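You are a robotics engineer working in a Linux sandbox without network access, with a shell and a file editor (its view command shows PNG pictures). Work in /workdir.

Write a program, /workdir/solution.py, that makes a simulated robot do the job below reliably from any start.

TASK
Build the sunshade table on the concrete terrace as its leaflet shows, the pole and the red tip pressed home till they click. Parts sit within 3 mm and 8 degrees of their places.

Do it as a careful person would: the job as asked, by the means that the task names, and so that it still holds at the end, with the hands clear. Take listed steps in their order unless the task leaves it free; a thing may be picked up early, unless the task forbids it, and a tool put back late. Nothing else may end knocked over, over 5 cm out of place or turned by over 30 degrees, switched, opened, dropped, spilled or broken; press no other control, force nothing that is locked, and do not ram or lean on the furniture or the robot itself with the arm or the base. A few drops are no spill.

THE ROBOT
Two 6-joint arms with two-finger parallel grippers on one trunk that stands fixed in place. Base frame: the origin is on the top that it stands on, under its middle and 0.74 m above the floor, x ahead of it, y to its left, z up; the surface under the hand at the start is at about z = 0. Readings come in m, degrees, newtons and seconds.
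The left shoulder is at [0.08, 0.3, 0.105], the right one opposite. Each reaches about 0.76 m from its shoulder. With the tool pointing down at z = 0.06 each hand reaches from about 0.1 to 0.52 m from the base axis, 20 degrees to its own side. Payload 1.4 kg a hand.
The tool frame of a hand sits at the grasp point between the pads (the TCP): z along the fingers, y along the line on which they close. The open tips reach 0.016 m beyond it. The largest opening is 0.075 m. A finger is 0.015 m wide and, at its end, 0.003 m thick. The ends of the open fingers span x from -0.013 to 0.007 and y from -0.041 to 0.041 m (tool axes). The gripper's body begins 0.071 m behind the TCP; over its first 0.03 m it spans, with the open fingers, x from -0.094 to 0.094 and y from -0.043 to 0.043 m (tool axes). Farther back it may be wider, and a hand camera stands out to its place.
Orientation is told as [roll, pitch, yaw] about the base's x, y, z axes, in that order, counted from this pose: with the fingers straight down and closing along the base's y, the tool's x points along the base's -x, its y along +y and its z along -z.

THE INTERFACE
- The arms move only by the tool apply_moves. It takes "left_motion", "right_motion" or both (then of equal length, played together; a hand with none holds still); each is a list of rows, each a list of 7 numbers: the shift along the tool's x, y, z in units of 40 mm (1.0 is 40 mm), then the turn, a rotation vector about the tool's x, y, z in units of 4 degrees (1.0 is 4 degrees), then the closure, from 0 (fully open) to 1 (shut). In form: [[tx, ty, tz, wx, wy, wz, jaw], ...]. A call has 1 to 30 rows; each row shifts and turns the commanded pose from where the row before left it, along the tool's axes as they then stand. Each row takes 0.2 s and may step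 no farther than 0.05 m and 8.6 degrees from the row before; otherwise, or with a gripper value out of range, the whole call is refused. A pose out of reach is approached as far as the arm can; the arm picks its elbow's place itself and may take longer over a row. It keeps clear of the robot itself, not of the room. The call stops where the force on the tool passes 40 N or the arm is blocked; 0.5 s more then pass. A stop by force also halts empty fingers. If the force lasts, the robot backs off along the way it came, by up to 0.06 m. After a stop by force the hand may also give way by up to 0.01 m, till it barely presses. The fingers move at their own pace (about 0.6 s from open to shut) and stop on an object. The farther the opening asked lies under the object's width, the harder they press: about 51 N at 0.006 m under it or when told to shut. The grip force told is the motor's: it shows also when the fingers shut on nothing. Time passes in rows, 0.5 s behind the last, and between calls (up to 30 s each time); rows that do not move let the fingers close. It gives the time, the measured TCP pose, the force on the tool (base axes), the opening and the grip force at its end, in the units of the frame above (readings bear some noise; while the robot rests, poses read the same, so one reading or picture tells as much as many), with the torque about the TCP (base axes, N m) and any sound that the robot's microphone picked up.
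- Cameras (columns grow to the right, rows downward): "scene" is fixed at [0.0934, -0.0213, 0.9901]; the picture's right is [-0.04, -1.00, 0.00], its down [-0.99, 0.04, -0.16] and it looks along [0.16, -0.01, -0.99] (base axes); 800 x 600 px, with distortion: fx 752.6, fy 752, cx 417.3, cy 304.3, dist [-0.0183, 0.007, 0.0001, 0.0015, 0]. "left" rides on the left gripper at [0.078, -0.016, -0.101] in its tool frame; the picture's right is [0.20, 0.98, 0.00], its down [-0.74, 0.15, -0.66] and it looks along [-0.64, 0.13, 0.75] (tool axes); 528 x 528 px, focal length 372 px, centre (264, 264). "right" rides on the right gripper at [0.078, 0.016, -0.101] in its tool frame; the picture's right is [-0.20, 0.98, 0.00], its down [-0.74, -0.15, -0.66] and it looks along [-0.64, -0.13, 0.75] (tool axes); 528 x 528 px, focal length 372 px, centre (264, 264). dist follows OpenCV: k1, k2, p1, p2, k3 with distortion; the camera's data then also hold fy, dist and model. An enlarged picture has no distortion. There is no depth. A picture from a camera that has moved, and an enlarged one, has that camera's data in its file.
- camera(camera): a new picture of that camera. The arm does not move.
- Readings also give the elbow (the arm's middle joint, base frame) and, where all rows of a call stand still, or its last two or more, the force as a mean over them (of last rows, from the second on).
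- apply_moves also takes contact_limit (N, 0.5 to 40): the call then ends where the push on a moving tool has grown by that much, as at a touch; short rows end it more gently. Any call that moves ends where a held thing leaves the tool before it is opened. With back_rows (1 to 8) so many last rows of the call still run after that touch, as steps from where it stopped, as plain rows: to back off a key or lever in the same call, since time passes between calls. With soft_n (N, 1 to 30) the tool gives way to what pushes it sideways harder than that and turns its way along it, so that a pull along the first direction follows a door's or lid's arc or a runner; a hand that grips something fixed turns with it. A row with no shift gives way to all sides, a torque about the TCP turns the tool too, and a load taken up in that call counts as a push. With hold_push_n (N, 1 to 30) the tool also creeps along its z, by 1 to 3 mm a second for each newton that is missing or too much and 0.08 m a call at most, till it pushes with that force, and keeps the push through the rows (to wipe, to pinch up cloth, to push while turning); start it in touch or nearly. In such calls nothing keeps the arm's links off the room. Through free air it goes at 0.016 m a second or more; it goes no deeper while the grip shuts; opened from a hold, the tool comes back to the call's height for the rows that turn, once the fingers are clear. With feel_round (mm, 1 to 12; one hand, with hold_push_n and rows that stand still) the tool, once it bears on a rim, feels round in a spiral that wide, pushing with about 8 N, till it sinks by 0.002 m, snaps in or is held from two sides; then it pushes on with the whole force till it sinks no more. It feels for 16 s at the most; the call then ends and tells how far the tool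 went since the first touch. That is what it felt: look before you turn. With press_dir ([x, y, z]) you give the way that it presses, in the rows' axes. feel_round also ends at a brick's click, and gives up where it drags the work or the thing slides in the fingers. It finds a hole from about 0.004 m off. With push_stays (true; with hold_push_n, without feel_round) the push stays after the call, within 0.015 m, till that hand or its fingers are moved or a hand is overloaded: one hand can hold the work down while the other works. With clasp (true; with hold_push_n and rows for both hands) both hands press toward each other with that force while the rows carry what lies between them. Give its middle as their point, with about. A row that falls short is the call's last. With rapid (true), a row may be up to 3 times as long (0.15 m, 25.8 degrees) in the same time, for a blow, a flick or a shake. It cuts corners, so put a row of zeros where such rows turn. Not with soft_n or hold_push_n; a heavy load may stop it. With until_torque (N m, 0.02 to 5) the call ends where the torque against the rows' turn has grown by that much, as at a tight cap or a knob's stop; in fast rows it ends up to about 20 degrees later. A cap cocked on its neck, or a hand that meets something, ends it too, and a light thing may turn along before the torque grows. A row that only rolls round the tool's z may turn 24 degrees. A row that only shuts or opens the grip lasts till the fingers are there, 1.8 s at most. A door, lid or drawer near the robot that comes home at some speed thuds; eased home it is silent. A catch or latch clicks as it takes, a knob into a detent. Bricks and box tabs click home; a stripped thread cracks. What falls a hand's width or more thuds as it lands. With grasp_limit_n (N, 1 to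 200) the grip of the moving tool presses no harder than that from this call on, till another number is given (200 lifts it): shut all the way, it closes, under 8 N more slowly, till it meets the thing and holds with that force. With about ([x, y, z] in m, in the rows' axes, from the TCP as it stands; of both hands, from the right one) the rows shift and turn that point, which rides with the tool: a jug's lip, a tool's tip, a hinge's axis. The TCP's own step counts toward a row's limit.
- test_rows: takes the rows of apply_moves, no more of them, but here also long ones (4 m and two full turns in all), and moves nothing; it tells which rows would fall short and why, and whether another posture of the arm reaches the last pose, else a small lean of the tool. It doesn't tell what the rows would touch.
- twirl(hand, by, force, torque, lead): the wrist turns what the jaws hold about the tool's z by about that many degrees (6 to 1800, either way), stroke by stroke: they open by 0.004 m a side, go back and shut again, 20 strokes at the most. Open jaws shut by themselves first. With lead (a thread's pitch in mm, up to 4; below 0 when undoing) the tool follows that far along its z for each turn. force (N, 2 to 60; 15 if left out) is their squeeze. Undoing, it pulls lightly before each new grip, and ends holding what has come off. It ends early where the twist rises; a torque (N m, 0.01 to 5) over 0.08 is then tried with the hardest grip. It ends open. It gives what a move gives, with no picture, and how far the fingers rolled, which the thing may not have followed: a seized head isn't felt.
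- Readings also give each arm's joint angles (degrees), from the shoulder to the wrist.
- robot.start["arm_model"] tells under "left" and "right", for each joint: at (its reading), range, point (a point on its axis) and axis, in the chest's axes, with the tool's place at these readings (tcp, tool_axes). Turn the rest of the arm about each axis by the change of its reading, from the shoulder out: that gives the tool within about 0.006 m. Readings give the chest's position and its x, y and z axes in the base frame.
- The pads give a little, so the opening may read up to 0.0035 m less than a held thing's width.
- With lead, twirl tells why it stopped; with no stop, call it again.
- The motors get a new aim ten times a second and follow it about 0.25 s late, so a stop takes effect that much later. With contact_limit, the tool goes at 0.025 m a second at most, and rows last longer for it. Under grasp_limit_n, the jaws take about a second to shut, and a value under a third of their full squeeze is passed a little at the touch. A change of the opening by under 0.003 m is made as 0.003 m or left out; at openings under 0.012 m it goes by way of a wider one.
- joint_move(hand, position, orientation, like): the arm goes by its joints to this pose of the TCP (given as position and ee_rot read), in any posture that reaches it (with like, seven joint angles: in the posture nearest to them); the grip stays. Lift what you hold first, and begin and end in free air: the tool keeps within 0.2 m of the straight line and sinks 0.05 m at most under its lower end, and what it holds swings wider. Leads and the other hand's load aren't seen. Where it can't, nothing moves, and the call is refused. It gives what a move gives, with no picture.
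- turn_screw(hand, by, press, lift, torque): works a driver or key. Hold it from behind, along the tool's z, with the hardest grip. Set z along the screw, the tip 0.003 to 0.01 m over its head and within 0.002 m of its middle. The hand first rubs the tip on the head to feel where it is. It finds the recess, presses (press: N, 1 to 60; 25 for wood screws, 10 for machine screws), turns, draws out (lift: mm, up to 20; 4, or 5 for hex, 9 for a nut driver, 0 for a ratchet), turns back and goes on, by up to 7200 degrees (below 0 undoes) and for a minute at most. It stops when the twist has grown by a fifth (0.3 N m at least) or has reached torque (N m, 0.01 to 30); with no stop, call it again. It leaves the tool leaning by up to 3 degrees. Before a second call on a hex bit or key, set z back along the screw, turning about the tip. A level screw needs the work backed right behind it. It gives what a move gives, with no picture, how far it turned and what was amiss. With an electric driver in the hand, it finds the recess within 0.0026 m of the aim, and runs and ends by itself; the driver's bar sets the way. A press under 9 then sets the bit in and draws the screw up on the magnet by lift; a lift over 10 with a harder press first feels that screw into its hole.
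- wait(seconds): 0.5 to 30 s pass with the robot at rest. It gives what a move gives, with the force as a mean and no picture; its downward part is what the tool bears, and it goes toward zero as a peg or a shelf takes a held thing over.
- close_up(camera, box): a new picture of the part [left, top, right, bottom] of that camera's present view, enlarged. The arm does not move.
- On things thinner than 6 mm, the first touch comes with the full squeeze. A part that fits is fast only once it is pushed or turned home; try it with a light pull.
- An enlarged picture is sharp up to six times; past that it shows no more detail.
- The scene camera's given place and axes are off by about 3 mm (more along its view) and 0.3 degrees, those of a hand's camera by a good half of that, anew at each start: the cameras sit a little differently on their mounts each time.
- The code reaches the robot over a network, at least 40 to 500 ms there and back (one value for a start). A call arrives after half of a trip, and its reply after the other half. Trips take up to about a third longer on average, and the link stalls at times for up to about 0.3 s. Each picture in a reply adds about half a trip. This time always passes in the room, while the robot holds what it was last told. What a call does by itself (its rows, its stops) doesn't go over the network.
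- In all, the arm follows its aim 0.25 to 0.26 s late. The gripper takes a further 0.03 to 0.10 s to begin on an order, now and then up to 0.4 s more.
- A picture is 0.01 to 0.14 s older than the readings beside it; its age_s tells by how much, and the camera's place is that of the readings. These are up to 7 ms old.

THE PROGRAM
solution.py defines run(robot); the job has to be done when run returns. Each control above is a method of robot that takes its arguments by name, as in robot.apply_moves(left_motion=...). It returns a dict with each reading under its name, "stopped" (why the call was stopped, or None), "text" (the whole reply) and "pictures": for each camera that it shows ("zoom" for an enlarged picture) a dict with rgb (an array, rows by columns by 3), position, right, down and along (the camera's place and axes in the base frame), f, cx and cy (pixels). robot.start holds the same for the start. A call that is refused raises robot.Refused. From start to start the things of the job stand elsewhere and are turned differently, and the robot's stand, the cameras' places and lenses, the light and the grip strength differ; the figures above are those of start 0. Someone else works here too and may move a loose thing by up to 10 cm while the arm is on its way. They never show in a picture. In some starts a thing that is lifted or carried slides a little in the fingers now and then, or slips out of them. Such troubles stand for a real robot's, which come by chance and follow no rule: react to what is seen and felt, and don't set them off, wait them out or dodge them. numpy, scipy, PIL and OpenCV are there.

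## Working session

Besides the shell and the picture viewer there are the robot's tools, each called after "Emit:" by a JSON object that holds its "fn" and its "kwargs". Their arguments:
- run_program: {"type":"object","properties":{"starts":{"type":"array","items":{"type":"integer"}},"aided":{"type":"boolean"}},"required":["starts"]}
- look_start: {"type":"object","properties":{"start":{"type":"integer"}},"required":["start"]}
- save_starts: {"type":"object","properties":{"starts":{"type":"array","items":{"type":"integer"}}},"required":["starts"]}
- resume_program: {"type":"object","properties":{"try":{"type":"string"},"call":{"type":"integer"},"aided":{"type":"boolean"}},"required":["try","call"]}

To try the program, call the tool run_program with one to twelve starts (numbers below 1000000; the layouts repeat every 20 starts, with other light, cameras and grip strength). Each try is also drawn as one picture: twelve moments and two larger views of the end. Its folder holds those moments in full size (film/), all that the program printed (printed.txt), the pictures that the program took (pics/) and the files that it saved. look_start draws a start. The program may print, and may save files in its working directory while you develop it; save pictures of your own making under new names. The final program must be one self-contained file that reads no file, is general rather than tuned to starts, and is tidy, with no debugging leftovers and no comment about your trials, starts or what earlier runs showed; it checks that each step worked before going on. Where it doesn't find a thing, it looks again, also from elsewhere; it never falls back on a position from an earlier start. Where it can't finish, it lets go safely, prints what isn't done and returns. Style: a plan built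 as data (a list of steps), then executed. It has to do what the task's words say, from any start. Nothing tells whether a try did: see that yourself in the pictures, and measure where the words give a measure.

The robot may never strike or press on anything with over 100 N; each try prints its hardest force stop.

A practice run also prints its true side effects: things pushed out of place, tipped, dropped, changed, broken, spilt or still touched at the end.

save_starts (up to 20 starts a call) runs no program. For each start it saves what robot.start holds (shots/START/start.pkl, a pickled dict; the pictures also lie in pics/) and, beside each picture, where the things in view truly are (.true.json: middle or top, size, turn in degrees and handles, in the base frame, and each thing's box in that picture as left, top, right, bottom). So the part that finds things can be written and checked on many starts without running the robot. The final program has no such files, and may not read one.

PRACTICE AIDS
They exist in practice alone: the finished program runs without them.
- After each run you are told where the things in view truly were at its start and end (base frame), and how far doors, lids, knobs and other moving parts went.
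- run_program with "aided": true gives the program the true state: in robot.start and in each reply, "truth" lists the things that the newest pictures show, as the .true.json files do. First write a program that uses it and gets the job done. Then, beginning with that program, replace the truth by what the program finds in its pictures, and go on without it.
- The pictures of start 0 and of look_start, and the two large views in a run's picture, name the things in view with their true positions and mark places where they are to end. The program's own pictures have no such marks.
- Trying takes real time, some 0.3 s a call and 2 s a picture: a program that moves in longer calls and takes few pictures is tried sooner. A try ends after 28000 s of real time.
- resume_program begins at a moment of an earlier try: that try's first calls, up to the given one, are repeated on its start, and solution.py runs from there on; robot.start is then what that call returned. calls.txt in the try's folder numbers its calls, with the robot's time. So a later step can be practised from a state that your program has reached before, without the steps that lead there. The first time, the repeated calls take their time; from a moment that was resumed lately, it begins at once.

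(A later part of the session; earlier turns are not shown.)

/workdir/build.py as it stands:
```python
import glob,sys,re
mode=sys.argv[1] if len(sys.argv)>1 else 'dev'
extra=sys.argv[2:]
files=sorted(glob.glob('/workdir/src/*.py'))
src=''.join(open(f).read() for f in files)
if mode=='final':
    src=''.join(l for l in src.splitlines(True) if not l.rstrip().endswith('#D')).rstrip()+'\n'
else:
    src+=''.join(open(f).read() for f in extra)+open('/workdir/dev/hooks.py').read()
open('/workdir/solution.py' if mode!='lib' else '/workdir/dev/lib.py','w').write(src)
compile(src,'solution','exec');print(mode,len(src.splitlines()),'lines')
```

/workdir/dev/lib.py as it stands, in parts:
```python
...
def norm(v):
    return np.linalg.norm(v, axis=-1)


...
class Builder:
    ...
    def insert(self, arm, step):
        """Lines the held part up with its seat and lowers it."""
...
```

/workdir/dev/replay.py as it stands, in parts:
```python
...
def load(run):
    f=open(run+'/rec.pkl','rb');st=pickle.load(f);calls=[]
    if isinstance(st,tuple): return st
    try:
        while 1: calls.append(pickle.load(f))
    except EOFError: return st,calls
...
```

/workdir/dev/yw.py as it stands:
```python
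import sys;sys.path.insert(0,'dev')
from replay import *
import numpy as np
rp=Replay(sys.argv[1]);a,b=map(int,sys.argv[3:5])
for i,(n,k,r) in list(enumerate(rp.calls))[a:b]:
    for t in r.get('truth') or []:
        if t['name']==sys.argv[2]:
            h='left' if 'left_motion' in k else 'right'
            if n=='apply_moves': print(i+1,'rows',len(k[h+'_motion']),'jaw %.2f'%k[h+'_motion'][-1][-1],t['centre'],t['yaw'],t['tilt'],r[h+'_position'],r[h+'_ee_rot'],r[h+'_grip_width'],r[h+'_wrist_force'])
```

```bash
cd /workdir && cat > dev/t40.py <<'EOF'
"""openings: hand jump and canopy turn at each release"""
import sys,glob;sys.path.insert(0,'dev')
from replay import *
import numpy as np
from scipy.spatial.transform import Rotation as R
np.set_printoptions(precision=1,suppress=True,linewidth=200)
for run in sorted(sum((glob.glob('runs/%s_*'%a) for a in sys.argv[1:]),[])):
    st,calls=load(run)
    last={'left':None,'right':None};jaw={'left':0,'right':0}
    def truth(i,name,way):
        j=i
        while 0<=j<len(calls):
            for t in calls[j][2].get('truth') or []:
                if t['name']==name: return t,j
            j+=way
        return None,None
    for i,(n,k,r) in enumerate(calls):
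        if n!='apply_moves': continue
        h='left' if 'left_motion' in k else 'right'
        j=k[h+'_motion'][-1][-1]
        if jaw[h]==1 and j<1 and last[h] is not None:
            p0=last[h];w=p0[h+'_grip_width']
            for name in ('large canopy','small canopy'):
                t,_=truth(i-1,name,-1)
                if t and 0.013<w<0.02 and np.linalg.norm(np.array(t['centre'])-p0[h+'_position'])<0.045 and t['centre'][2]>0.09:
                    d=(np.array(r[h+'_position'])-p0[h+'_position'])*1e3
                    A=R.from_euler('xyz',p0[h+'_ee_rot'],degrees=True).as_matrix()@np.diag([-1,1,-1])
                    t2,jj=truth(i+14,name,1)
                    ys=[ [x for x in c[2].get('truth') or [] if x['name']==name] for c in calls[i:i+14]]
                    print(run[5:],i,name[:5],'F',np.array(p0[h+'_wrist_force']),'jump tool',A.T@d,'zaxis %.2f'%A[2,2],'z %.0f'%(t['centre'][2]*1e3),'yaw %.1f'%t['yaw'],[round(y[0]['yaw']-t['yaw']) for y in ys if y][:9])
        jaw[h]=j;last[h]=r
EOF
python3 dev/t40.py 024 025
```

```text
024_start21 638 large F [-0.8  0.6 -0.6] jump tool [-0.1  0.2  0.1] zaxis -0.86 z 111 yaw -54.0 [0, 0, 0, 0, 0, 0, 0, 0, 0]
024_start21 696 large F [-0.5 -0.4 -0.1] jump tool [-2.6 -0.6  0.3] zaxis -0.92 z 109 yaw -54.0 [0, 0, 0, 0, 0, 0, 0, 0, 0]
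024_start21 696 small F [-0.5 -0.4 -0.1] jump tool [-2.6 -0.6  0.3] zaxis -0.92 z 132 yaw -90.0 [0, 0, 0, 0, 0, 0, 0, 0, 0]
024_start25 668 large F [-0.9 -0.1  0.2] jump tool [-2.7 -0.3  0.4] zaxis -0.84 z 110 yaw -51.0 [0, 0, 0, 0, 0, 0, 0, 0, 0]
024_start25 738 small F [-1.2 -1.1  0.2] jump tool [-3.6 -0.1  0.8] zaxis -0.90 z 133 yaw -50.0 [0, 0, 0, 0, 0, 0, 0, 0, 0]
024_start25 819 small F [0.3 1.  1.9] jump tool [ 5.3 -0.4 -1.1] zaxis -0.29 z 132 yaw -50.0 [0, 0, 0, 0, 0, 0, 0, 0, 0]
024_start30 765 large F [0.3 1.1 0.8] jump tool [-4.7  0.6  1. ] zaxis -0.92 z 110 yaw -45.0 [0, 0, 0, 0, 0, 0, 0, 0, 0]
024_start30 892 large F [ 1.1 -0.9  0.9] jump tool [-5.2 -1.2  0.3] zaxis -0.91 z 109 yaw -45.0 [0, 0, 0, 0, 0, 0, 0, 0, 0]
024_start30 892 small F [ 1.1 -0.9  0.9] jump tool [-5.2 -1.2  0.3] zaxis -0.91 z 132 yaw 34.0 [0, 0, 0, 0, 0, 0, 0, 0, 0]
024_start31 744 large F [0.6 1.1 0.2] jump tool [-0.9 -0.4  0. ] zaxis -0.86 z 109 yaw -170.0 [0, 0, 0, 0, 0, 0, 0, 0, 0]
024_start31 809 large F [ 0.6 -0.3  0.8] jump tool [-3.8  0.2 -0.3] zaxis -0.92 z 109 yaw -170.0 [0, 0, 0, 0, 0, 0, 0, 0, 0]
024_start31 809 small F [ 0.6 -0.3  0.8] jump tool [-3.8  0.2 -0.3] zaxis -0.92 z 134 yaw -50.0 [0, 0, 0, 0, 0, 0, 0, 0, 0]
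024_start33 588 large F [ 0.   0.3 -1.6] jump tool [-1.4  0.2  0.1] zaxis -0.89 z 109 yaw 29.0 [0, 0, 0, 0, 0, 0, 0, 0, 0]
024_start33 645 small F [-0.1 -0.9 -0.6] jump tool [-1.3 -0.2 -0. ] zaxis -0.90 z 133 yaw -10.0 [0, 0, 0, 0, 0, 0, 0, 0, 0]
024_start34 579 large F [-0.3 -0.2  0.3] jump tool [-0.1  0.2  0. ] zaxis -0.88 z 109 yaw -90.0 [0, 0, 0, 0, 0, 0, 0, 0, 0]
024_start34 650 large F [0.5 0.9 1.7] jump tool [-1.7 -0.2  0.3] zaxis -0.92 z 109 yaw -90.0 [0, 0, 0, 0, 0, 0, 0, 0, 0]
024_start34 650 small F [0.5 0.9 1.7] jump tool [-1.7 -0.2  0.3] zaxis -0.92 z 132 yaw -50.0 [0, 0, 0, 0, 0, 0, 0, 0, 0]
024_start35 769 large F [-0.4 -0.7 -0.8] jump tool [-0.4 -0.4 -0. ] zaxis -0.87 z 110 yaw -51.0 [0, 0, 0, 0, 0, 0, 0, 0, 0]
024_start35 841 large F [ 0.3 -1.3  1.1] jump tool [-7.8  0.8  0.5] zaxis -0.93 z 109 yaw -50.0 [0, 0, 0, 0, 0, 0, 0, 0, 0]
024_start35 841 small F [ 0.3 -1.3  1.1] jump tool [-7.8  0.8  0.5] zaxis -0.93 z 134 yaw 30.0 [0, 0, 0, 0, 0, 0, 0, 0, 0]
024_start36 533 large F [0.8 0.7 0.6] jump tool [0.4 0.2 0.8] zaxis -0.86 z 110 yaw 110.0 [0, 0, 0, 0, 0, 0, 0, 0, 0]
024_start36 605 small F [ 0.1 -0.5 -0.8] jump tool [-2.7  0.1  0.5] zaxis -0.91 z 134 yaw 150.0 [0, 0, 0, 0, 0, 0, 0, 0, 0]
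024_start37 646 large F [-0.9 -1.5 -1. ] jump tool [-5.  -1.  -0.1] zaxis -0.88 z 109 yaw -50.0 [0, 0, 0, 0, 0, 0, 0, 0, 0]
024_start37 723 small F [-0.6  0.7  0.3] jump tool [-1.7  0.3  0.5] zaxis -0.60 z 132 yaw 70.0 [0, 0, 0, 0, 0, 0, 0, 0, 0]
024_start38 604 large F [ 0.8 -0.6  0.1] jump tool [ 0.  -0.3  0.1] zaxis -0.93 z 109 yaw -50.0 [0, 0, 0, 0, 0, 0, 0, 0, 0]
024_start38 664 large F [ 0.2 -0.5 -1. ] jump tool [-1.7 -0.5  0.1] zaxis -0.92 z 109 yaw -50.0 [0, 0, 0, 0, 0, 0, 0, 0, 0]
024_start38 664 small F [ 0.2 -0.5 -1. ] jump tool [-1.7 -0.5  0.1] zaxis -0.92 z 132 yaw -90.0 [0, 0, 0, 0, 0, 0, 0, 0, 0]
024_start39 688 large F [-1.5 -0.7 -0.8] jump tool [-4.8 -1.1  0.1] zaxis -0.92 z 109 yaw -50.0 [0, 0, 0, 0, 0, 0, 0, 0, 0]
024_start39 753 large F [-0.3 -1.   1. ] jump tool [-5.8 -0.1  0.2] zaxis -0.92 z 109 yaw -50.0 [0, 0, 0, 0, 0, 0, 0, 0, 0]
024_start39 753 small F [-0.3 -1.   1. ] jump tool [-5.8 -0.1  0.2] zaxis -0.92 z 133 yaw 150.0 [0, 0, 0, 0, 0, 0, 0, 0, 0]
025_start40 731 large F [0.  0.6 0.4] jump tool [-2.3  0.8  0.4] zaxis -0.85 z 110 yaw -90.0 [0, 0, 0, 0, 0, 0, 0, 0, 0]
025_start40 764 large F [-0.7  0.9 -0.4] jump tool [-4.3  0.8 -0.1] zaxis -0.91 z 110 yaw -90.0 [0, 0, 0, 0, 0, 0, 0, 0, 0]
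025_start40 820 large F [ 0.2 -1.   0.8] jump tool [-2.2  0.4  0.3] zaxis -0.90 z 109 yaw -90.0 [0, 0, 0, 0, 0, 0, 0, 0, 0]
025_start40 820 small F [ 0.2 -1.   0.8] jump tool [-2.2  0.4  0.3] zaxis -0.90 z 133 yaw 150.0 [0, 0, 0, 0, 0, 0, 0, 0, 0]
025_start40 942 large F [-0.7  0.1 -0.4] jump tool [-3.  -2.   0.6] zaxis -0.90 z 109 yaw -90.0 [0, 0, 0, 0, 0, 0, 0, 0, 0]
025_start40 942 small F [-0.7  0.1 -0.4] jump tool [-3.  -2.   0.6] zaxis -0.90 z 132 yaw 135.0 [0, 0, 0, 0, 0, 0, 0, 0, 0]
025_start40 968 small F [-0.9 -1.2  1.1] jump tool [-2.3  1.9  0.6] zaxis -0.92 z 133 yaw 144.0 [0, 0, 0, 0, 0, 0, 0, 0, 0]
025_start42 596 large F [-0.1 -0.1 -0.5] jump tool [-0.6 -0.6  0.2] zaxis -0.92 z 110 yaw -51.0 [0, 0, 0, 0, 0, 0, 0, 0, 0]
025_start42 630 large F [ 0.9  1.1 -0.8] jump tool [ 1.4  1.8 -0.6] zaxis -0.92 z 113 yaw -37.0 [0, 0, 0, 0, 0, 0, 0, 0, 0]
025_start42 658 large F [ 0.   0.5 -0.6] jump tool [ 1.9 -5.6 -0. ] zaxis -0.91 z 112 yaw -50.0 [0, -10, -10, -10, -10, -10, -10, -10, -10]
025_start42 685 large F [ 0.5  1.3 -1.2] jump tool [ 2.  -0.3 -0.5] zaxis -0.91 z 114 yaw -50.0 [1, 1, 1, 1, 1, 1, 1, 1, 1]
025_start42 746 large F [-0.2  0.2  0.4] jump tool [-5.6  0.5  1. ] zaxis -0.91 z 109 yaw -49.0 [0, 0, 0, 0, 0, 0, 0, 0, 0]
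025_start42 746 small F [-0.2  0.2  0.4] jump tool [-5.6  0.5  1. ] zaxis -0.91 z 134 yaw 30.0 [0, 0, 0, 0, 0, 0, 0, 0, 0]
025_start42 932 large F [ 0.  -0.9 -0.6] jump tool [-0.1 -1.5 -0.2] zaxis -0.96 z 109 yaw -49.0 [0, 0, 0, 0, 0, 0, 0, 0, 0]
025_start42 932 small F [ 0.  -0.9 -0.6] jump tool [-0.1 -1.5 -0.2] zaxis -0.96 z 133 yaw 13.0 [0, 0, 0, 0, 0, 0, 0, 0, 0]
025_start42 962 large F [1.3 0.9 0.6] jump tool [-0.4 -0.2  0.2] zaxis -0.96 z 109 yaw -49.0 [0, 0, 0, 0, 0, 0, 0, 0, 0]
025_start42 962 small F [1.3 0.9 0.6] jump tool [-0.4 -0.2  0.2] zaxis -0.96 z 133 yaw 32.0 [0, 0, 0, 0, 0, 0, 0, 0, 0]
025_start43 699 large F [-0.7 -2.1 -0.8] jump tool [-6.  -1.   0.8] zaxis -0.82 z 109 yaw -50.0 [0, 0, 0, 0, 0, 0, 0, 0, 0]
025_start43 734 large F [ 0.6 -1.3  0.5] jump tool [-0.6  0.6  0.3] zaxis -0.88 z 110 yaw -36.0 [0, 0, 0, 0, 0, 0, 0, 0, 0]
025_start43 762 large F [ 0.   0.4 -0.9] jump tool [ 3.9 -5.6 -0.5] zaxis -0.88 z 115 yaw -49.0 [0, -3, -3, -3, -3, -3, -3, -3, -3]
025_start43 831 small F [0.9 1.4 0.9] jump tool [ 0.1 -0.4  0.1] zaxis -0.89 z 132 yaw -10.0 [0, 0, 0, 0, 0, 0, 0, 0, 0]
025_start43 1039 small F [-1.1 -0.1 -0.1] jump tool [ 0.5 -1.8 -0.4] zaxis -0.87 z 133 yaw -26.0 [0, 0, 0, 0, 0, 0, 0, 0, 0]
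025_start43 1065 small F [-0.4  1.1 -1. ] jump tool [-7.9  3.4  0.7] zaxis -0.87 z 133 yaw -10.0 [1, 1, 1, 1, 1, 1, 1, 1, 1]
025_start44 603 large F [-0.5  0.1 -0.5] jump tool [-6.9 -1.6  0.4] zaxis -0.88 z 109 yaw -50.0 [0, 0, 0, 0, 0, 0, 0, 0, 0]
025_start44 632 large F [ 0.1  0.3 -0.3] jump tool [ 2.2  2.2 -0.6] zaxis -0.89 z 118 yaw -37.0 [0, 0, 0, 0, 0, 0, 0, 0, 0]
025_start44 656 large F [ 0.3  0.5 -0.5] jump tool [-0.5 -1.1  0.1] zaxis -0.88 z 120 yaw -49.0 [0, 0, 0, 0, 0, 0, 0, 0, 0]
025_start44 743 large F [-0.3  0.8  1.2] jump tool [ 0.  -0.4  0.1] zaxis -0.88 z 109 yaw -49.0 [0, 0, 0, 0, 0, 0, 0, 0, 0]
025_start44 743 small F [-0.3  0.8  1.2] jump tool [ 0.  -0.4  0.1] zaxis -0.88 z 135 yaw -170.0 [0, 0, 0, 0, 0, 0, 0, 0, 0]
025_start44 938 small F [-0.1  0.4  0.1] jump tool [ 2.1 -3.5 -0.6] zaxis -0.90 z 133 yaw 175.0 [0, -352, -352, -352, -352, -352, -352, -352, -352]
025_start44 959 small F [-0.7  1.2  0.3] jump tool [ 3.5  4.6 -0.9] zaxis -0.90 z 133 yaw -169.0 [-1, 348, 348, 348, 348, 348, 348, 348, 348]
025_start44 984 small F [-0.1  0.4  0. ] jump tool [-1.1 -0.2  0.1] zaxis -0.89 z 133 yaw -171.0 [0, 0, 0, 0, 0, 0, 0, 0, 0]
025_start46 726 large F [0.9 1.1 0.1] jump tool [-5.2  0.   0.4] zaxis -0.91 z 110 yaw -89.0 [-1, -1, -1, -1, -1, -1, -1, -1, -1]
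025_start46 754 large F [-0.4  0.4 -0.6] jump tool [-4.1  1.8  0.6] zaxis -0.91 z 111 yaw -79.0 [0, 0, 0, 0, 0, 0, 0, 0, 0]
025_start46 779 large F [ 0.3 -0.7  0.7] jump tool [ 1.5 -3.  -0.1] zaxis -0.92 z 115 yaw -88.0 [0, 2, 2, 2, 2, 2, 2, 2, 2]
025_start46 852 large F [0.7 0.7 1.8] jump tool [-4.2  0.1  0.8] zaxis -0.92 z 109 yaw -86.0 [0, 0, 0, 0, 0, 0, 0, 0, 0]
025_start46 852 small F [0.7 0.7 1.8] jump tool [-4.2  0.1  0.8] zaxis -0.92 z 132 yaw 150.0 [0, 0, 0, 0, 0, 0, 0, 0, 0]
025_start46 1001 large F [-0.1  0.4  0. ] jump tool [-0.2 -0.2  0.1] zaxis -0.96 z 109 yaw -86.0 [0, 0, 0, 0, 0, 0, 0, 0, 0]
025_start46 1001 small F [-0.1  0.4  0. ] jump tool [-0.2 -0.2  0.1] zaxis -0.96 z 133 yaw 134.0 [0, 0, 0, 0, 0, 0, 0, 0, 0]
025_start46 1024 small F [ 0.6 -0.6 -1.3] jump tool [-0.4 -0.3  0. ] zaxis -0.96 z 133 yaw 151.0 [1, 1, 1, 1, 1, 1, 1, 1, 1]
025_start47 555 large F [0.4 0.4 1. ] jump tool [ 6.6 -0.1 -0.9] zaxis -0.91 z 109 yaw -52.0 [0, 0, 0, 0, 0, 0, 0, 0, 0]
025_start47 585 large F [-1.  -1.2 -0.6] jump tool [ 0.3  0.6 -0. ] zaxis -0.92 z 111 yaw -54.0 [0, 0, 0, 0, 0, 0, 0, 0, 0]
025_start47 647 small F [0.1 0.2 0.6] jump tool [-1.8 -0.7  0.7] zaxis -0.92 z 134 yaw 110.0 [0, 0, 0, 0, 0, 0, 0, 0, 0]
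025_start47 825 large F [-0.1  0.6  0.1] jump tool [ 2.2 -0.5 -0.1] zaxis -0.97 z 109 yaw -54.0 [0, 0, 0, 0, 0, 0, 0, 0, 0]
025_start47 825 small F [-0.1  0.6  0.1] jump tool [ 2.2 -0.5 -0.1] zaxis -0.97 z 133 yaw 90.0 [0, 0, 0, 0, 0, 0, 0, 0, 0]
025_start47 848 large F [ 0.  -1.   0.1] jump tool [ 3.6 -1.8 -0.4] zaxis -0.97 z 109 yaw -54.0 [0, 0, 0, 0, 0, 0, 0, 0, 0]
025_start47 848 small F [ 0.  -1.   0.1] jump tool [ 3.6 -1.8 -0.4] zaxis -0.97 z 133 yaw 77.0 [0, 0, 0, 0, 0, 0, 0, 0, 0]
025_start47 878 small F [ 0.2  0.4 -0.2] jump tool [ 0.9 -0.1 -0.5] zaxis -0.91 z 133 yaw 69.0 [0, 0, 0, 0, 0, 0, 0, 0, 0]
025_start48 670 large F [ 0.5 -0.9  0.7] jump tool [-1.3  0.1  0.2] zaxis -0.91 z 109 yaw -90.0 [0, 0, 0, 0, 0, 0, 0, 0, 0]
025_start48 700 large F [ 1.3 -0.8  0. ] jump tool [0.1 0.2 0.1] zaxis -0.92 z 110 yaw -76.0 [0, 0, 0, 0, 0, 0, 0, 0, 0]
025_start48 725 large F [ 1.4 -0.3  0. ] jump tool [ 1.9 -5.1 -0.2] zaxis -0.91 z 115 yaw -89.0 [0, 5, 5, 5, 5, 5, 5, 5, 5]
025_start48 798 small F [-1.8  0.2 -1.2] jump tool [-10.   -1.9   0.3] zaxis -0.85 z 132 yaw -130.0 [0, 0, 0, 0, 0, 0, 0, 0, 0]
025_start48 980 small F [-0.8 -0.2  0.8] jump tool [ 0.  -0.   0.1] zaxis -0.96 z 132 yaw -146.0 [0, 0, 0, 0, 0, 0, 0, 0, 0]
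025_start48 1008 small F [ 0.4  0.9 -1.6] jump tool [-4.8  2.8 -1.2] zaxis -0.91 z 133 yaw -131.0 [0, 0, 0, 0, 0, 0, 0, 0, 0]
025_start49 587 large F [-0.9  0.8 -1. ] jump tool [-0.2  0.  -0. ] zaxis -0.91 z 109 yaw 110.0 [0, 0, 0, 0, 0, 0, 0, 0, 0]
025_start49 615 large F [0.5 0.2 0.1] jump tool [-0.2  0.1  0.2] zaxis -0.90 z 113 yaw 122.0 [0, 0, 0, 0, 0, 0, 0, 0, 0]
025_start49 640 large F [-0.2 -1.4 -0.9] jump tool [-2.7 -0.6  0.3] zaxis -0.90 z 110 yaw 110.0 [0, 0, 0, 0, 0, 0, 0, 0, 0]
025_start49 698 small F [-1.2 -0.8  1.6] jump tool [-4.1  0.5  0.9] zaxis -0.82 z 132 yaw -130.0 [0, 0, 0, 0, 0, 0, 0, 0, 0]
025_start49 873 small F [ 0.1  0.7 -0.9] jump tool [-1.3 -1.8  0.3] zaxis -0.90 z 133 yaw -146.0 [0, 0, 0, 0, 0, 0, 0, 0, 0]
025_start49 896 large F [-0.5  0.4  0.9] jump tool [-0.   5.1  0.3] zaxis -0.90 z 109 yaw 110.0 [0, 0, 0, 0, 0, 0, 0, 0, 0]
025_start49 896 small F [-0.5  0.4  0.9] jump tool [-0.   5.1  0.3] zaxis -0.90 z 132 yaw -130.0 [-2, -7, -23, -23, -23, -23, -23, -23, -23]
025_start49 923 small F [1.2 0.2 0. ] jump tool [ 1.3 -5.3 -0. ] zaxis -0.91 z 133 yaw -169.0 [0, 2, 2, 2, 2, 2, 2, 2, 2]
025_start50 646 large F [-0.3 -1.  -0.3] jump tool [-2.2  0.8  0.3] zaxis -0.92 z 109 yaw -45.0 [0, 0, 0, 0, 0, 0, 0, 0, 0]
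025_start50 676 large F [-0.9 -0.3  0.2] jump tool [-4.1  1.3  0.6] zaxis -0.92 z 109 yaw -31.0 [0, 0, 0, 0, 0, 0, 0, 0, 0]
025_start50 705 large F [-2.1 -0.6 -0.5] jump tool [-6.6 -4.3  0.4] zaxis -0.90 z 112 yaw -45.0 [0, 0, 0, 0, 0, 0, 0, 0, 0]
025_start50 778 large F [-1.4  0.   0.7] jump tool [-7.8 -2.   1.3] zaxis -0.91 z 109 yaw -46.0 [0, 0, 0, 0, 0, 0, 0, 0, 0]
025_start50 778 small F [-1.4  0.   0.7] jump tool [-7.8 -2.   1.3] zaxis -0.91 z 132 yaw 75.0 [0, 0, 0, 0, 0, 0, 0, 0, 0]
025_start50 944 large F [-0.6  0.1 -0.5] jump tool [-6.5 -3.6  1.2] zaxis -0.90 z 109 yaw -46.0 [0, 0, 0, 0, 0, 0, 0, 0, 0]
025_start50 944 small F [-0.6  0.1 -0.5] jump tool [-6.5 -3.6  1.2] zaxis -0.90 z 133 yaw 59.0 [0, 0, 0, 0, 0, 0, 0, 0, 0]
025_start50 973 large F [0.6 0.  0.3] jump tool [3.1 5.6 1.1] zaxis -0.91 z 109 yaw -46.0 [0, 0, 0, 0, 0, 0, 0, 0, 0]
025_start50 973 small F [0.6 0.  0.3] jump tool [3.1 5.6 1.1] zaxis -0.91 z 133 yaw 74.0 [-3, -17, -17, -17, -17, -17, -17, -17, -17]
025_start50 1002 large F [-0.3 -1.8  0.4] jump tool [-3.   2.4  0.3] zaxis -0.92 z 109 yaw -46.0 [0, 0, 0, 0, 0, 0, 0, 0, 0]
025_start50 1002 small F [-0.3 -1.8  0.4] jump tool [-3.   2.4  0.3] zaxis -0.92 z 133 yaw 74.0 [0, 0, 0, 0, 0, 0, 0, 0, 0]
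025_start52 609 large F [-1.7 -1.3 -0.7] jump tool [-5.1  0.4  0.7] zaxis -0.91 z 110 yaw -170.0 [0, 0, 0, 0, 0, 0, 0, 0, 0]
025_start52 639 large F [ 0.2 -0.1  0.3] jump tool [ 2.5  2.2 -0.2] zaxis -0.95 z 112 yaw -151.0 [0, 0, 0, 0, 0, 0, 0, 0, 0]
025_start52 663 large F [ 0.3 -0.1 -0.8] jump tool [ 3.4 -2.5 -0.8] zaxis -0.95 z 112 yaw -169.0 [0, 1, 1, 1, 1, 1, 1, 1, 1]
025_start52 722 large F [-1.1 -1.7 -0.3] jump tool [-5.2  0.   0.8] zaxis -0.96 z 109 yaw -168.0 [0, 0, 0, 0, 0, 0, 0, 0, 0]
025_start52 722 small F [-1.1 -1.7 -0.3] jump tool [-5.2  0.   0.8] zaxis -0.96 z 133 yaw 70.0 [0, 0, 0, 0, 0, 0, 0, 0, 0]
025_start52 864 large F [ 0.1  0.  -0.2] jump tool [-5.  -1.4  0.5] zaxis -0.94 z 109 yaw -168.0 [0, 0, 0, 0, 0, 0, 0, 0, 0]
025_start52 864 small F [ 0.1  0.  -0.2] jump tool [-5.  -1.4  0.5] zaxis -0.94 z 133 yaw 54.0 [0, 0, 0, 0, 0, 0, 0, 0, 0]
025_start52 891 large F [-0.2 -0.2 -0.3] jump tool [-3.6  1.7  0.7] zaxis -0.95 z 109 yaw -168.0 [0, 0, 0, 0, 0, 0, 0, 0, 0]
025_start52 891 small F [-0.2 -0.2 -0.3] jump tool [-3.6  1.7  0.7] zaxis -0.95 z 133 yaw 70.0 [0, 0, 0, 0, 0, 0, 0, 0, 0]
025_start55 623 large F [-0.4 -0.6 -0.4] jump tool [-5.7 -0.4  0.6] zaxis -0.88 z 110 yaw -50.0 [0, 0, 0, 0, 0, 0, 0, 0, 0]
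025_start55 653 large F [ 0.5  0.1 -0.5] jump tool [ 3.6  3.2 -0.6] zaxis -0.92 z 113 yaw -36.0 [0, 5, 5, 5, 5, 5, 5, 5, 5]
025_start55 681 large F [1.3 1.  1.4] jump tool [-3.6  1.2  0.7] zaxis -0.92 z 112 yaw -50.0 [0, 0, 0, 0, 0, 0, 0, 0, 0]
025_start55 744 large F [-0.2 -0.8  0.7] jump tool [ 0.1 -0.1 -0. ] zaxis -0.94 z 109 yaw -50.0 [0, 0, 0, 0, 0, 0, 0, 0, 0]
025_start55 744 small F [-0.2 -0.8  0.7] jump tool [ 0.1 -0.1 -0. ] zaxis -0.94 z 132 yaw 30.0 [0, 0, 0, 0, 0, 0, 0, 0, 0]
025_start55 988 large F [-0.9  0.7  0.2] jump tool [ 4.8 -3.8  0.2] zaxis -0.91 z 109 yaw -50.0 [0, 0, 0, 0, 0, 0, 0, 0, 0]
025_start55 988 small F [-0.9  0.7  0.2] jump tool [ 4.8 -3.8  0.2] zaxis -0.91 z 133 yaw 13.0 [0, 5, 5, 5, 5, 5, 5, 5, 5]
025_start55 1020 large F [ 0.5  0.4 -0.1] jump tool [5.8 3.  1. ] zaxis -0.92 z 109 yaw -50.0 [0, 0, 0, 0, 0, 0, 0, 0, 0]
025_start55 1020 small F [ 0.5  0.4 -0.1] jump tool [5.8 3.  1. ] zaxis -0.92 z 133 yaw 28.0 [0, 0, 0, 0, 0, 0, 0, 0, 0]
025_start57 628 large F [0.3 0.5 0.3] jump tool [-4.9 -1.4  0.9] zaxis -0.87 z 109 yaw -50.0 [0, 0, 0, 0, 0, 0, 0, 0, 0]
025_start57 660 large F [-0.2  0.9  0. ] jump tool [3.2 3.  0.2] zaxis -0.93 z 110 yaw -36.0 [0, 0, 0, 0, 0, 0, 0, 0, 0]
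025_start57 693 large F [-0.2  0.5  0.7] jump tool [-0.1 -1.4  0.2] zaxis -0.93 z 110 yaw -50.0 [0, 0, 0, 0, 0, 0, 0, 0, 0]
025_start57 775 small F [0.7 0.1 0.1] jump tool [ 0.1  0.3 -0. ] zaxis -0.57 z 133 yaw 69.0 [0, 0, 0, 0, 0, 0, 0, 0, 0]
025_start57 989 large F [0.8 0.5 1.3] jump tool [ 0.2 -2.7  0.9] zaxis -0.93 z 109 yaw -50.0 [0, 0, 0, 0, 0, 0, 0, 0, 0]
025_start57 989 small F [0.8 0.5 1.3] jump tool [ 0.2 -2.7  0.9] zaxis -0.93 z 133 yaw 51.0 [-1, -1, -1, -1, -1, -1, -1, -1, -1]
025_start57 1015 small F [ 0.4 -0.6  0. ] jump tool [2.9 4.8 0.1] zaxis -0.90 z 132 yaw 66.0 [0, -3, -5, -5, -5, -5, -5, -5, -5]
025_start57 1045 large F [-0.4 -0.5  0.4] jump tool [ 2.3  2.3 -0.6] zaxis -0.93 z 109 yaw -50.0 [0, 0, 0, 0, 0, 0, 0, 0, 0]
025_start57 1045 small F [-0.4 -0.5  0.4] jump tool [ 2.3  2.3 -0.6] zaxis -0.93 z 133 yaw 75.0 [0, -1, -1, -1, -1, -1, -1, -1, -1]
```

```bash
cd /workdir && python3 dev/yw.py runs/025_start49 "small canopy" 886 904; python3 dev/yw.py runs/025_start48 "small canopy" 790 802; python3 - <<'EOF'
import sys;sys.path.insert(0,'dev')
from replay import *
st,calls=load('runs/025_start49')
np.set_printoptions(precision=2,suppress=True,linewidth=200)
for i in range(888,899):
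    n,k,r=calls[i]
    if n=='apply_moves':
        h='left' if 'left_motion' in k else 'right'
        m=np.array(k[h+'_motion'])
        print(i+1,len(m),m[:,:3].sum(0)*40,m[:,3:6].sum(0)*4,m[-1,-1],r['t'],r[h+'_joint angles'],r[h+'_ft_torque'])
print(calls[896][2]['text'])
EOF
```

```text
887 rows 2 jaw 0.49 [0.33, -0.03, 0.132] -146.0 0 [0.327, -0.0256, 0.1809] [0.1, -24.7, 92.7] 0.0384 [1.2, 0.8, 0.6]
888 rows 2 jaw 0.49 [0.33, -0.03, 0.132] -146.0 0 [0.3283, -0.025, 0.1678] [0.0, -24.7, 92.7] 0.0384 [0.8, 1.4, 0.4]
889 rows 2 jaw 0.49 [0.33, -0.03, 0.132] -146.0 0 [0.3277, -0.0249, 0.1566] [-0.7, -25.2, 93.0] 0.0384 [0.8, 0.9, 0.5]
890 rows 1 jaw 0.49 [0.33, -0.03, 0.132] -146.0 0 [0.3262, -0.0264, 0.1543] [-0.7, -25.2, 93.0] 0.0384 [1.4, 0.4, 0.7]
891 rows 1 jaw 1.00 [0.329, -0.03, 0.132] -146.0 0 [0.3257, -0.026, 0.1543] [-0.6, -25.2, 93.0] 0.0167 [0.6, -0.7, -0.1]
892 rows 4 jaw 1.00 [0.329, -0.03, 0.132] -146.0 0 [0.3257, -0.0257, 0.1542] [-0.6, -25.3, 93.0] 0.0167 [-0.2, 0.2, 0.0]
893 rows 1 jaw 1.00 [0.329, -0.03, 0.132] -146.0 0 [0.3256, -0.0251, 0.1543] [-0.5, -25.4, 93.0] 0.0167 [-0.9, -1.1, -0.9]
894 rows 4 jaw 1.00 [0.329, -0.03, 0.133] -130.0 1 [0.3274, -0.0273, 0.1548] [-1.5, -25.3, 109.4] 0.0167 [-0.5, -1.1, -4.0]
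895 rows 4 jaw 1.00 [0.329, -0.03, 0.133] -130.0 1 [0.3274, -0.0273, 0.1548] [-1.5, -25.3, 109.4] 0.0167 [-1.6, -0.5, -3.5]
896 rows 1 jaw 1.00 [0.329, -0.031, 0.132] -130.0 1 [0.3263, -0.0283, 0.1529] [-0.7, -25.2, 109.2] 0.0167 [-0.5, 0.4, 0.9]
897 rows 1 jaw 0.60 [0.329, -0.03, 0.132] -132.0 0 [0.3214, -0.0298, 0.1526] [0.6, -25.2, 108.8] 0.0296 [-0.8, -0.6, 0.1]
898 rows 2 jaw 0.60 [0.329, -0.03, 0.133] -137.0 0 [0.3214, -0.0307, 0.1626] [1.3, -25.0, 108.5] 0.0296 [-0.4, -0.9, -1.0]
899 rows 2 jaw 0.60 [0.329, -0.03, 0.132] -153.0 0 [0.3206, -0.0309, 0.177] [1.6, -24.9, 108.4] 0.0296 [-0.2, -0.5, -1.8]
900 rows 2 jaw 0.60 [0.329, -0.03, 0.132] -153.0 0 [0.3197, -0.0307, 0.1911] [1.7, -24.8, 108.5] 0.0296 [-1.0, -0.6, -1.0]
901 rows 1 jaw 0.60 [0.329, -0.03, 0.132] -153.0 0 [0.3221, -0.0294, 0.1944] [0.9, -25.1, 108.8] 0.0296 [-1.5, -0.1, -1.3]
902 rows 3 jaw 0.63 [0.329, -0.03, 0.132] -153.0 0 [0.2728, 0.4747, 0.4203] [0.1, -65.4, 40.0] 0.0274 [-0.9, -0.7, -0.5]
903 rows 3 jaw 0.60 [0.329, -0.03, 0.132] -153.0 0 [0.3221, -0.0291, 0.1946] [0.9, -25.1, 108.8] 0.0296 [-0.2, -0.1, -1.4]
904 rows 30 jaw 0.60 [0.329, -0.03, 0.132] -153.0 0 [0.2934, -0.4869, 0.1986] [-2.2, -65.5, -35.2] 0.0296 [1.2, -1.0, 0.2]
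791 rows 1 jaw 1.00 [0.329, 0.07, 0.15] -130.0 1 [0.3236, 0.0751, 0.1755] [-0.3, -32.5, 61.6] 0.0171 [1.0, 0.4, 0.9]
794 rows 1 jaw 1.00 [0.329, 0.07, 0.145] -130.0 1 [0.3245, 0.0748, 0.1697] [-0.2, -32.3, 61.5] 0.0171 [0.1, 0.2, -0.2]
795 rows 1 jaw 1.00 [0.329, 0.07, 0.137] -130.0 1 [0.3241, 0.075, 0.1629] [-0.2, -32.2, 61.5] 0.0171 [1.0, 0.5, 0.9]
796 rows 1 jaw 1.00 [0.329, 0.07, 0.132] -130.0 1 [0.3242, 0.0755, 0.1578] [-0.2, -32.2, 61.5] 0.0171 [0.4, 0.6, 1.4]
797 rows 4 jaw 1.00 [0.329, 0.07, 0.132] -130.0 1 [0.3241, 0.0755, 0.1577] [-0.2, -32.2, 61.5] 0.0171 [1.6, 0.7, 1.4]
798 rows 1 jaw 1.00 [0.33, 0.07, 0.132] -130.0 1 [0.326, 0.0744, 0.1577] [-0.5, -32.3, 61.6] 0.0171 [-1.8, 0.2, -1.2]
799 rows 1 jaw 0.60 [0.329, 0.07, 0.132] -130.0 0 [0.3318, 0.0811, 0.1628] [-1.2, -34.7, 61.8] 0.03 [-0.5, 0.1, -1.4]
800 rows 2 jaw 0.60 [0.329, 0.07, 0.132] -130.0 0 [0.3341, 0.0838, 0.1812] [-1.5, -36.3, 62.0] 0.03 [-0.9, -1.3, -1.1]
801 rows 1 jaw 0.60 [0.329, 0.07, 0.132] -130.0 0 [0.3322, 0.0823, 0.1801] [-1.4, -35.6, 62.0] 0.03 [-0.7, -0.1, -1.8]
802 rows 2 jaw 0.60 [0.329, 0.07, 0.132] -130.0 0 [0.3308, 0.0799, 0.2021] [-1.4, -36.2, 62.0] 0.03 [-1.1, -0.8, -0.4]
889 2 [ 5.54  1.09 10.64] [ 0.2  -0.19  0.03] 0.4946666666666666 1410.4 [42.4, 15.6, 0.0, 79.7, 67.6, 71.3, -47.6] [-0.02, 0.0, 0.01]
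890 1 [1.39 0.76 2.03] [-0.  0. -0.] 0.4946666666666666 1411.2 [42.4, 15.0, 0.0, 81.0, 66.9, 71.3, -47.6] [-0.04, 0.05, 0.02]
891 1 [0. 0. 0.] [-0.  0. -0.] 1.0 1413.7 [42.4, 15.0, 0.0, 81.0, 66.9, 71.1, -47.6] [0.01, 0.03, 0.05]
892 4 [0. 0. 0.] [-0.  0. -0.] 1.0 1415.1 [42.4, 15.0, 0.0, 81.0, 66.9, 71.1, -47.6] [0.0, 0.0, -0.01]
893 1 [-2.9  -0.02 -1.65] [ 0.18 -0.65 -0.18] 1.0 1416.0 [42.5, 15.0, 0.0, 81.0, 66.8, 71.0, -47.6] [0.0, -0.01, 0.04]
894 4 [ 0.1  -1.77 -0.01] [ -7.32  -0.29 -14.66] 1.0 1417.4 [41.4, 18.0, 0.0, 76.6, 73.8, 67.3, -65.3] [0.01, -0.05, -0.03]
895 4 [0. 0. 0.] [-0. -0. -0.] 1.0 1418.8 [41.4, 18.0, 0.0, 76.6, 73.9, 67.3, -65.3] [-0.03, -0.04, -0.02]
896 1 [ 7.71 12.39  6.66] [-3.34  1.62  1.88] 1.0 1419.7 [41.4, 18.3, 0.0, 76.6, 74.3, 67.1, -65.4] [0.01, -0.04, -0.02]
897 1 [ 0. -0.  0.] [-0. -0. -0.] 0.604 1420.7 [41.5, 18.3, 0.0, 76.6, 75.5, 66.6, -65.5] [0.01, -0.03, -0.01]
898 2 [ -6.31   0.73 -13.59] [-0. -0. -0.] 0.604 1421.8 [41.4, 19.2, 0.0, 72.9, 78.8, 66.6, -65.5] [0.01, -0.03, -0.01]
899 2 [ -6.56   0.25 -13.5 ] [-0. -0. -0.] 0.604 1422.8 [41.4, 20.4, 0.0, 68.0, 83.0, 66.6, -65.5] [0.01, -0.04, 0.0]
t: 1420.7
left_position: [0.2728, 0.4747, 0.4203]
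left_ee_rot: [0.0, -65.4, 40.0]
left_wrist_force: [-0.7, 0.0, -0.8]
left_mean force: [0.22, -0.21, -0.11]
left_ft_torque: [-0.01, -0.04, 0.04]
left_grip_width: 0.0274
left_grasp_force: 0.1
left_joint angles: [-38.7, -19.7, 0.0, 68.4, 65.9, 91.2, 0.5]
left_elbow: [0.0059, 0.2569, 0.3539]
right_position: [0.3214, -0.0298, 0.1526]
right_ee_rot: [0.6, -25.2, 108.8]
right_wrist_force: [-0.8, -0.6, 0.1]
right_mean force: [-0.03, -0.31, 0.11]
right_ft_torque: [0.01, -0.03, -0.01]
right_grip_width: 0.0296
right_grasp_force: 0.9
right_joint angles: [41.5, 18.3, 0.0, 76.6, 75.5, 66.6, -65.5]
right_elbow: [0.137, -0.2319, 0.356]
right joints allow a turn about the tool's z of: [190.0, -50.0]
chest position: [-0.0002, -0.0, 0.105]
chest axes: [[1.0, 0.0, 0.0], [0.0, 1.0, 0.0], [0.0, 0.0, 1.0]]
```

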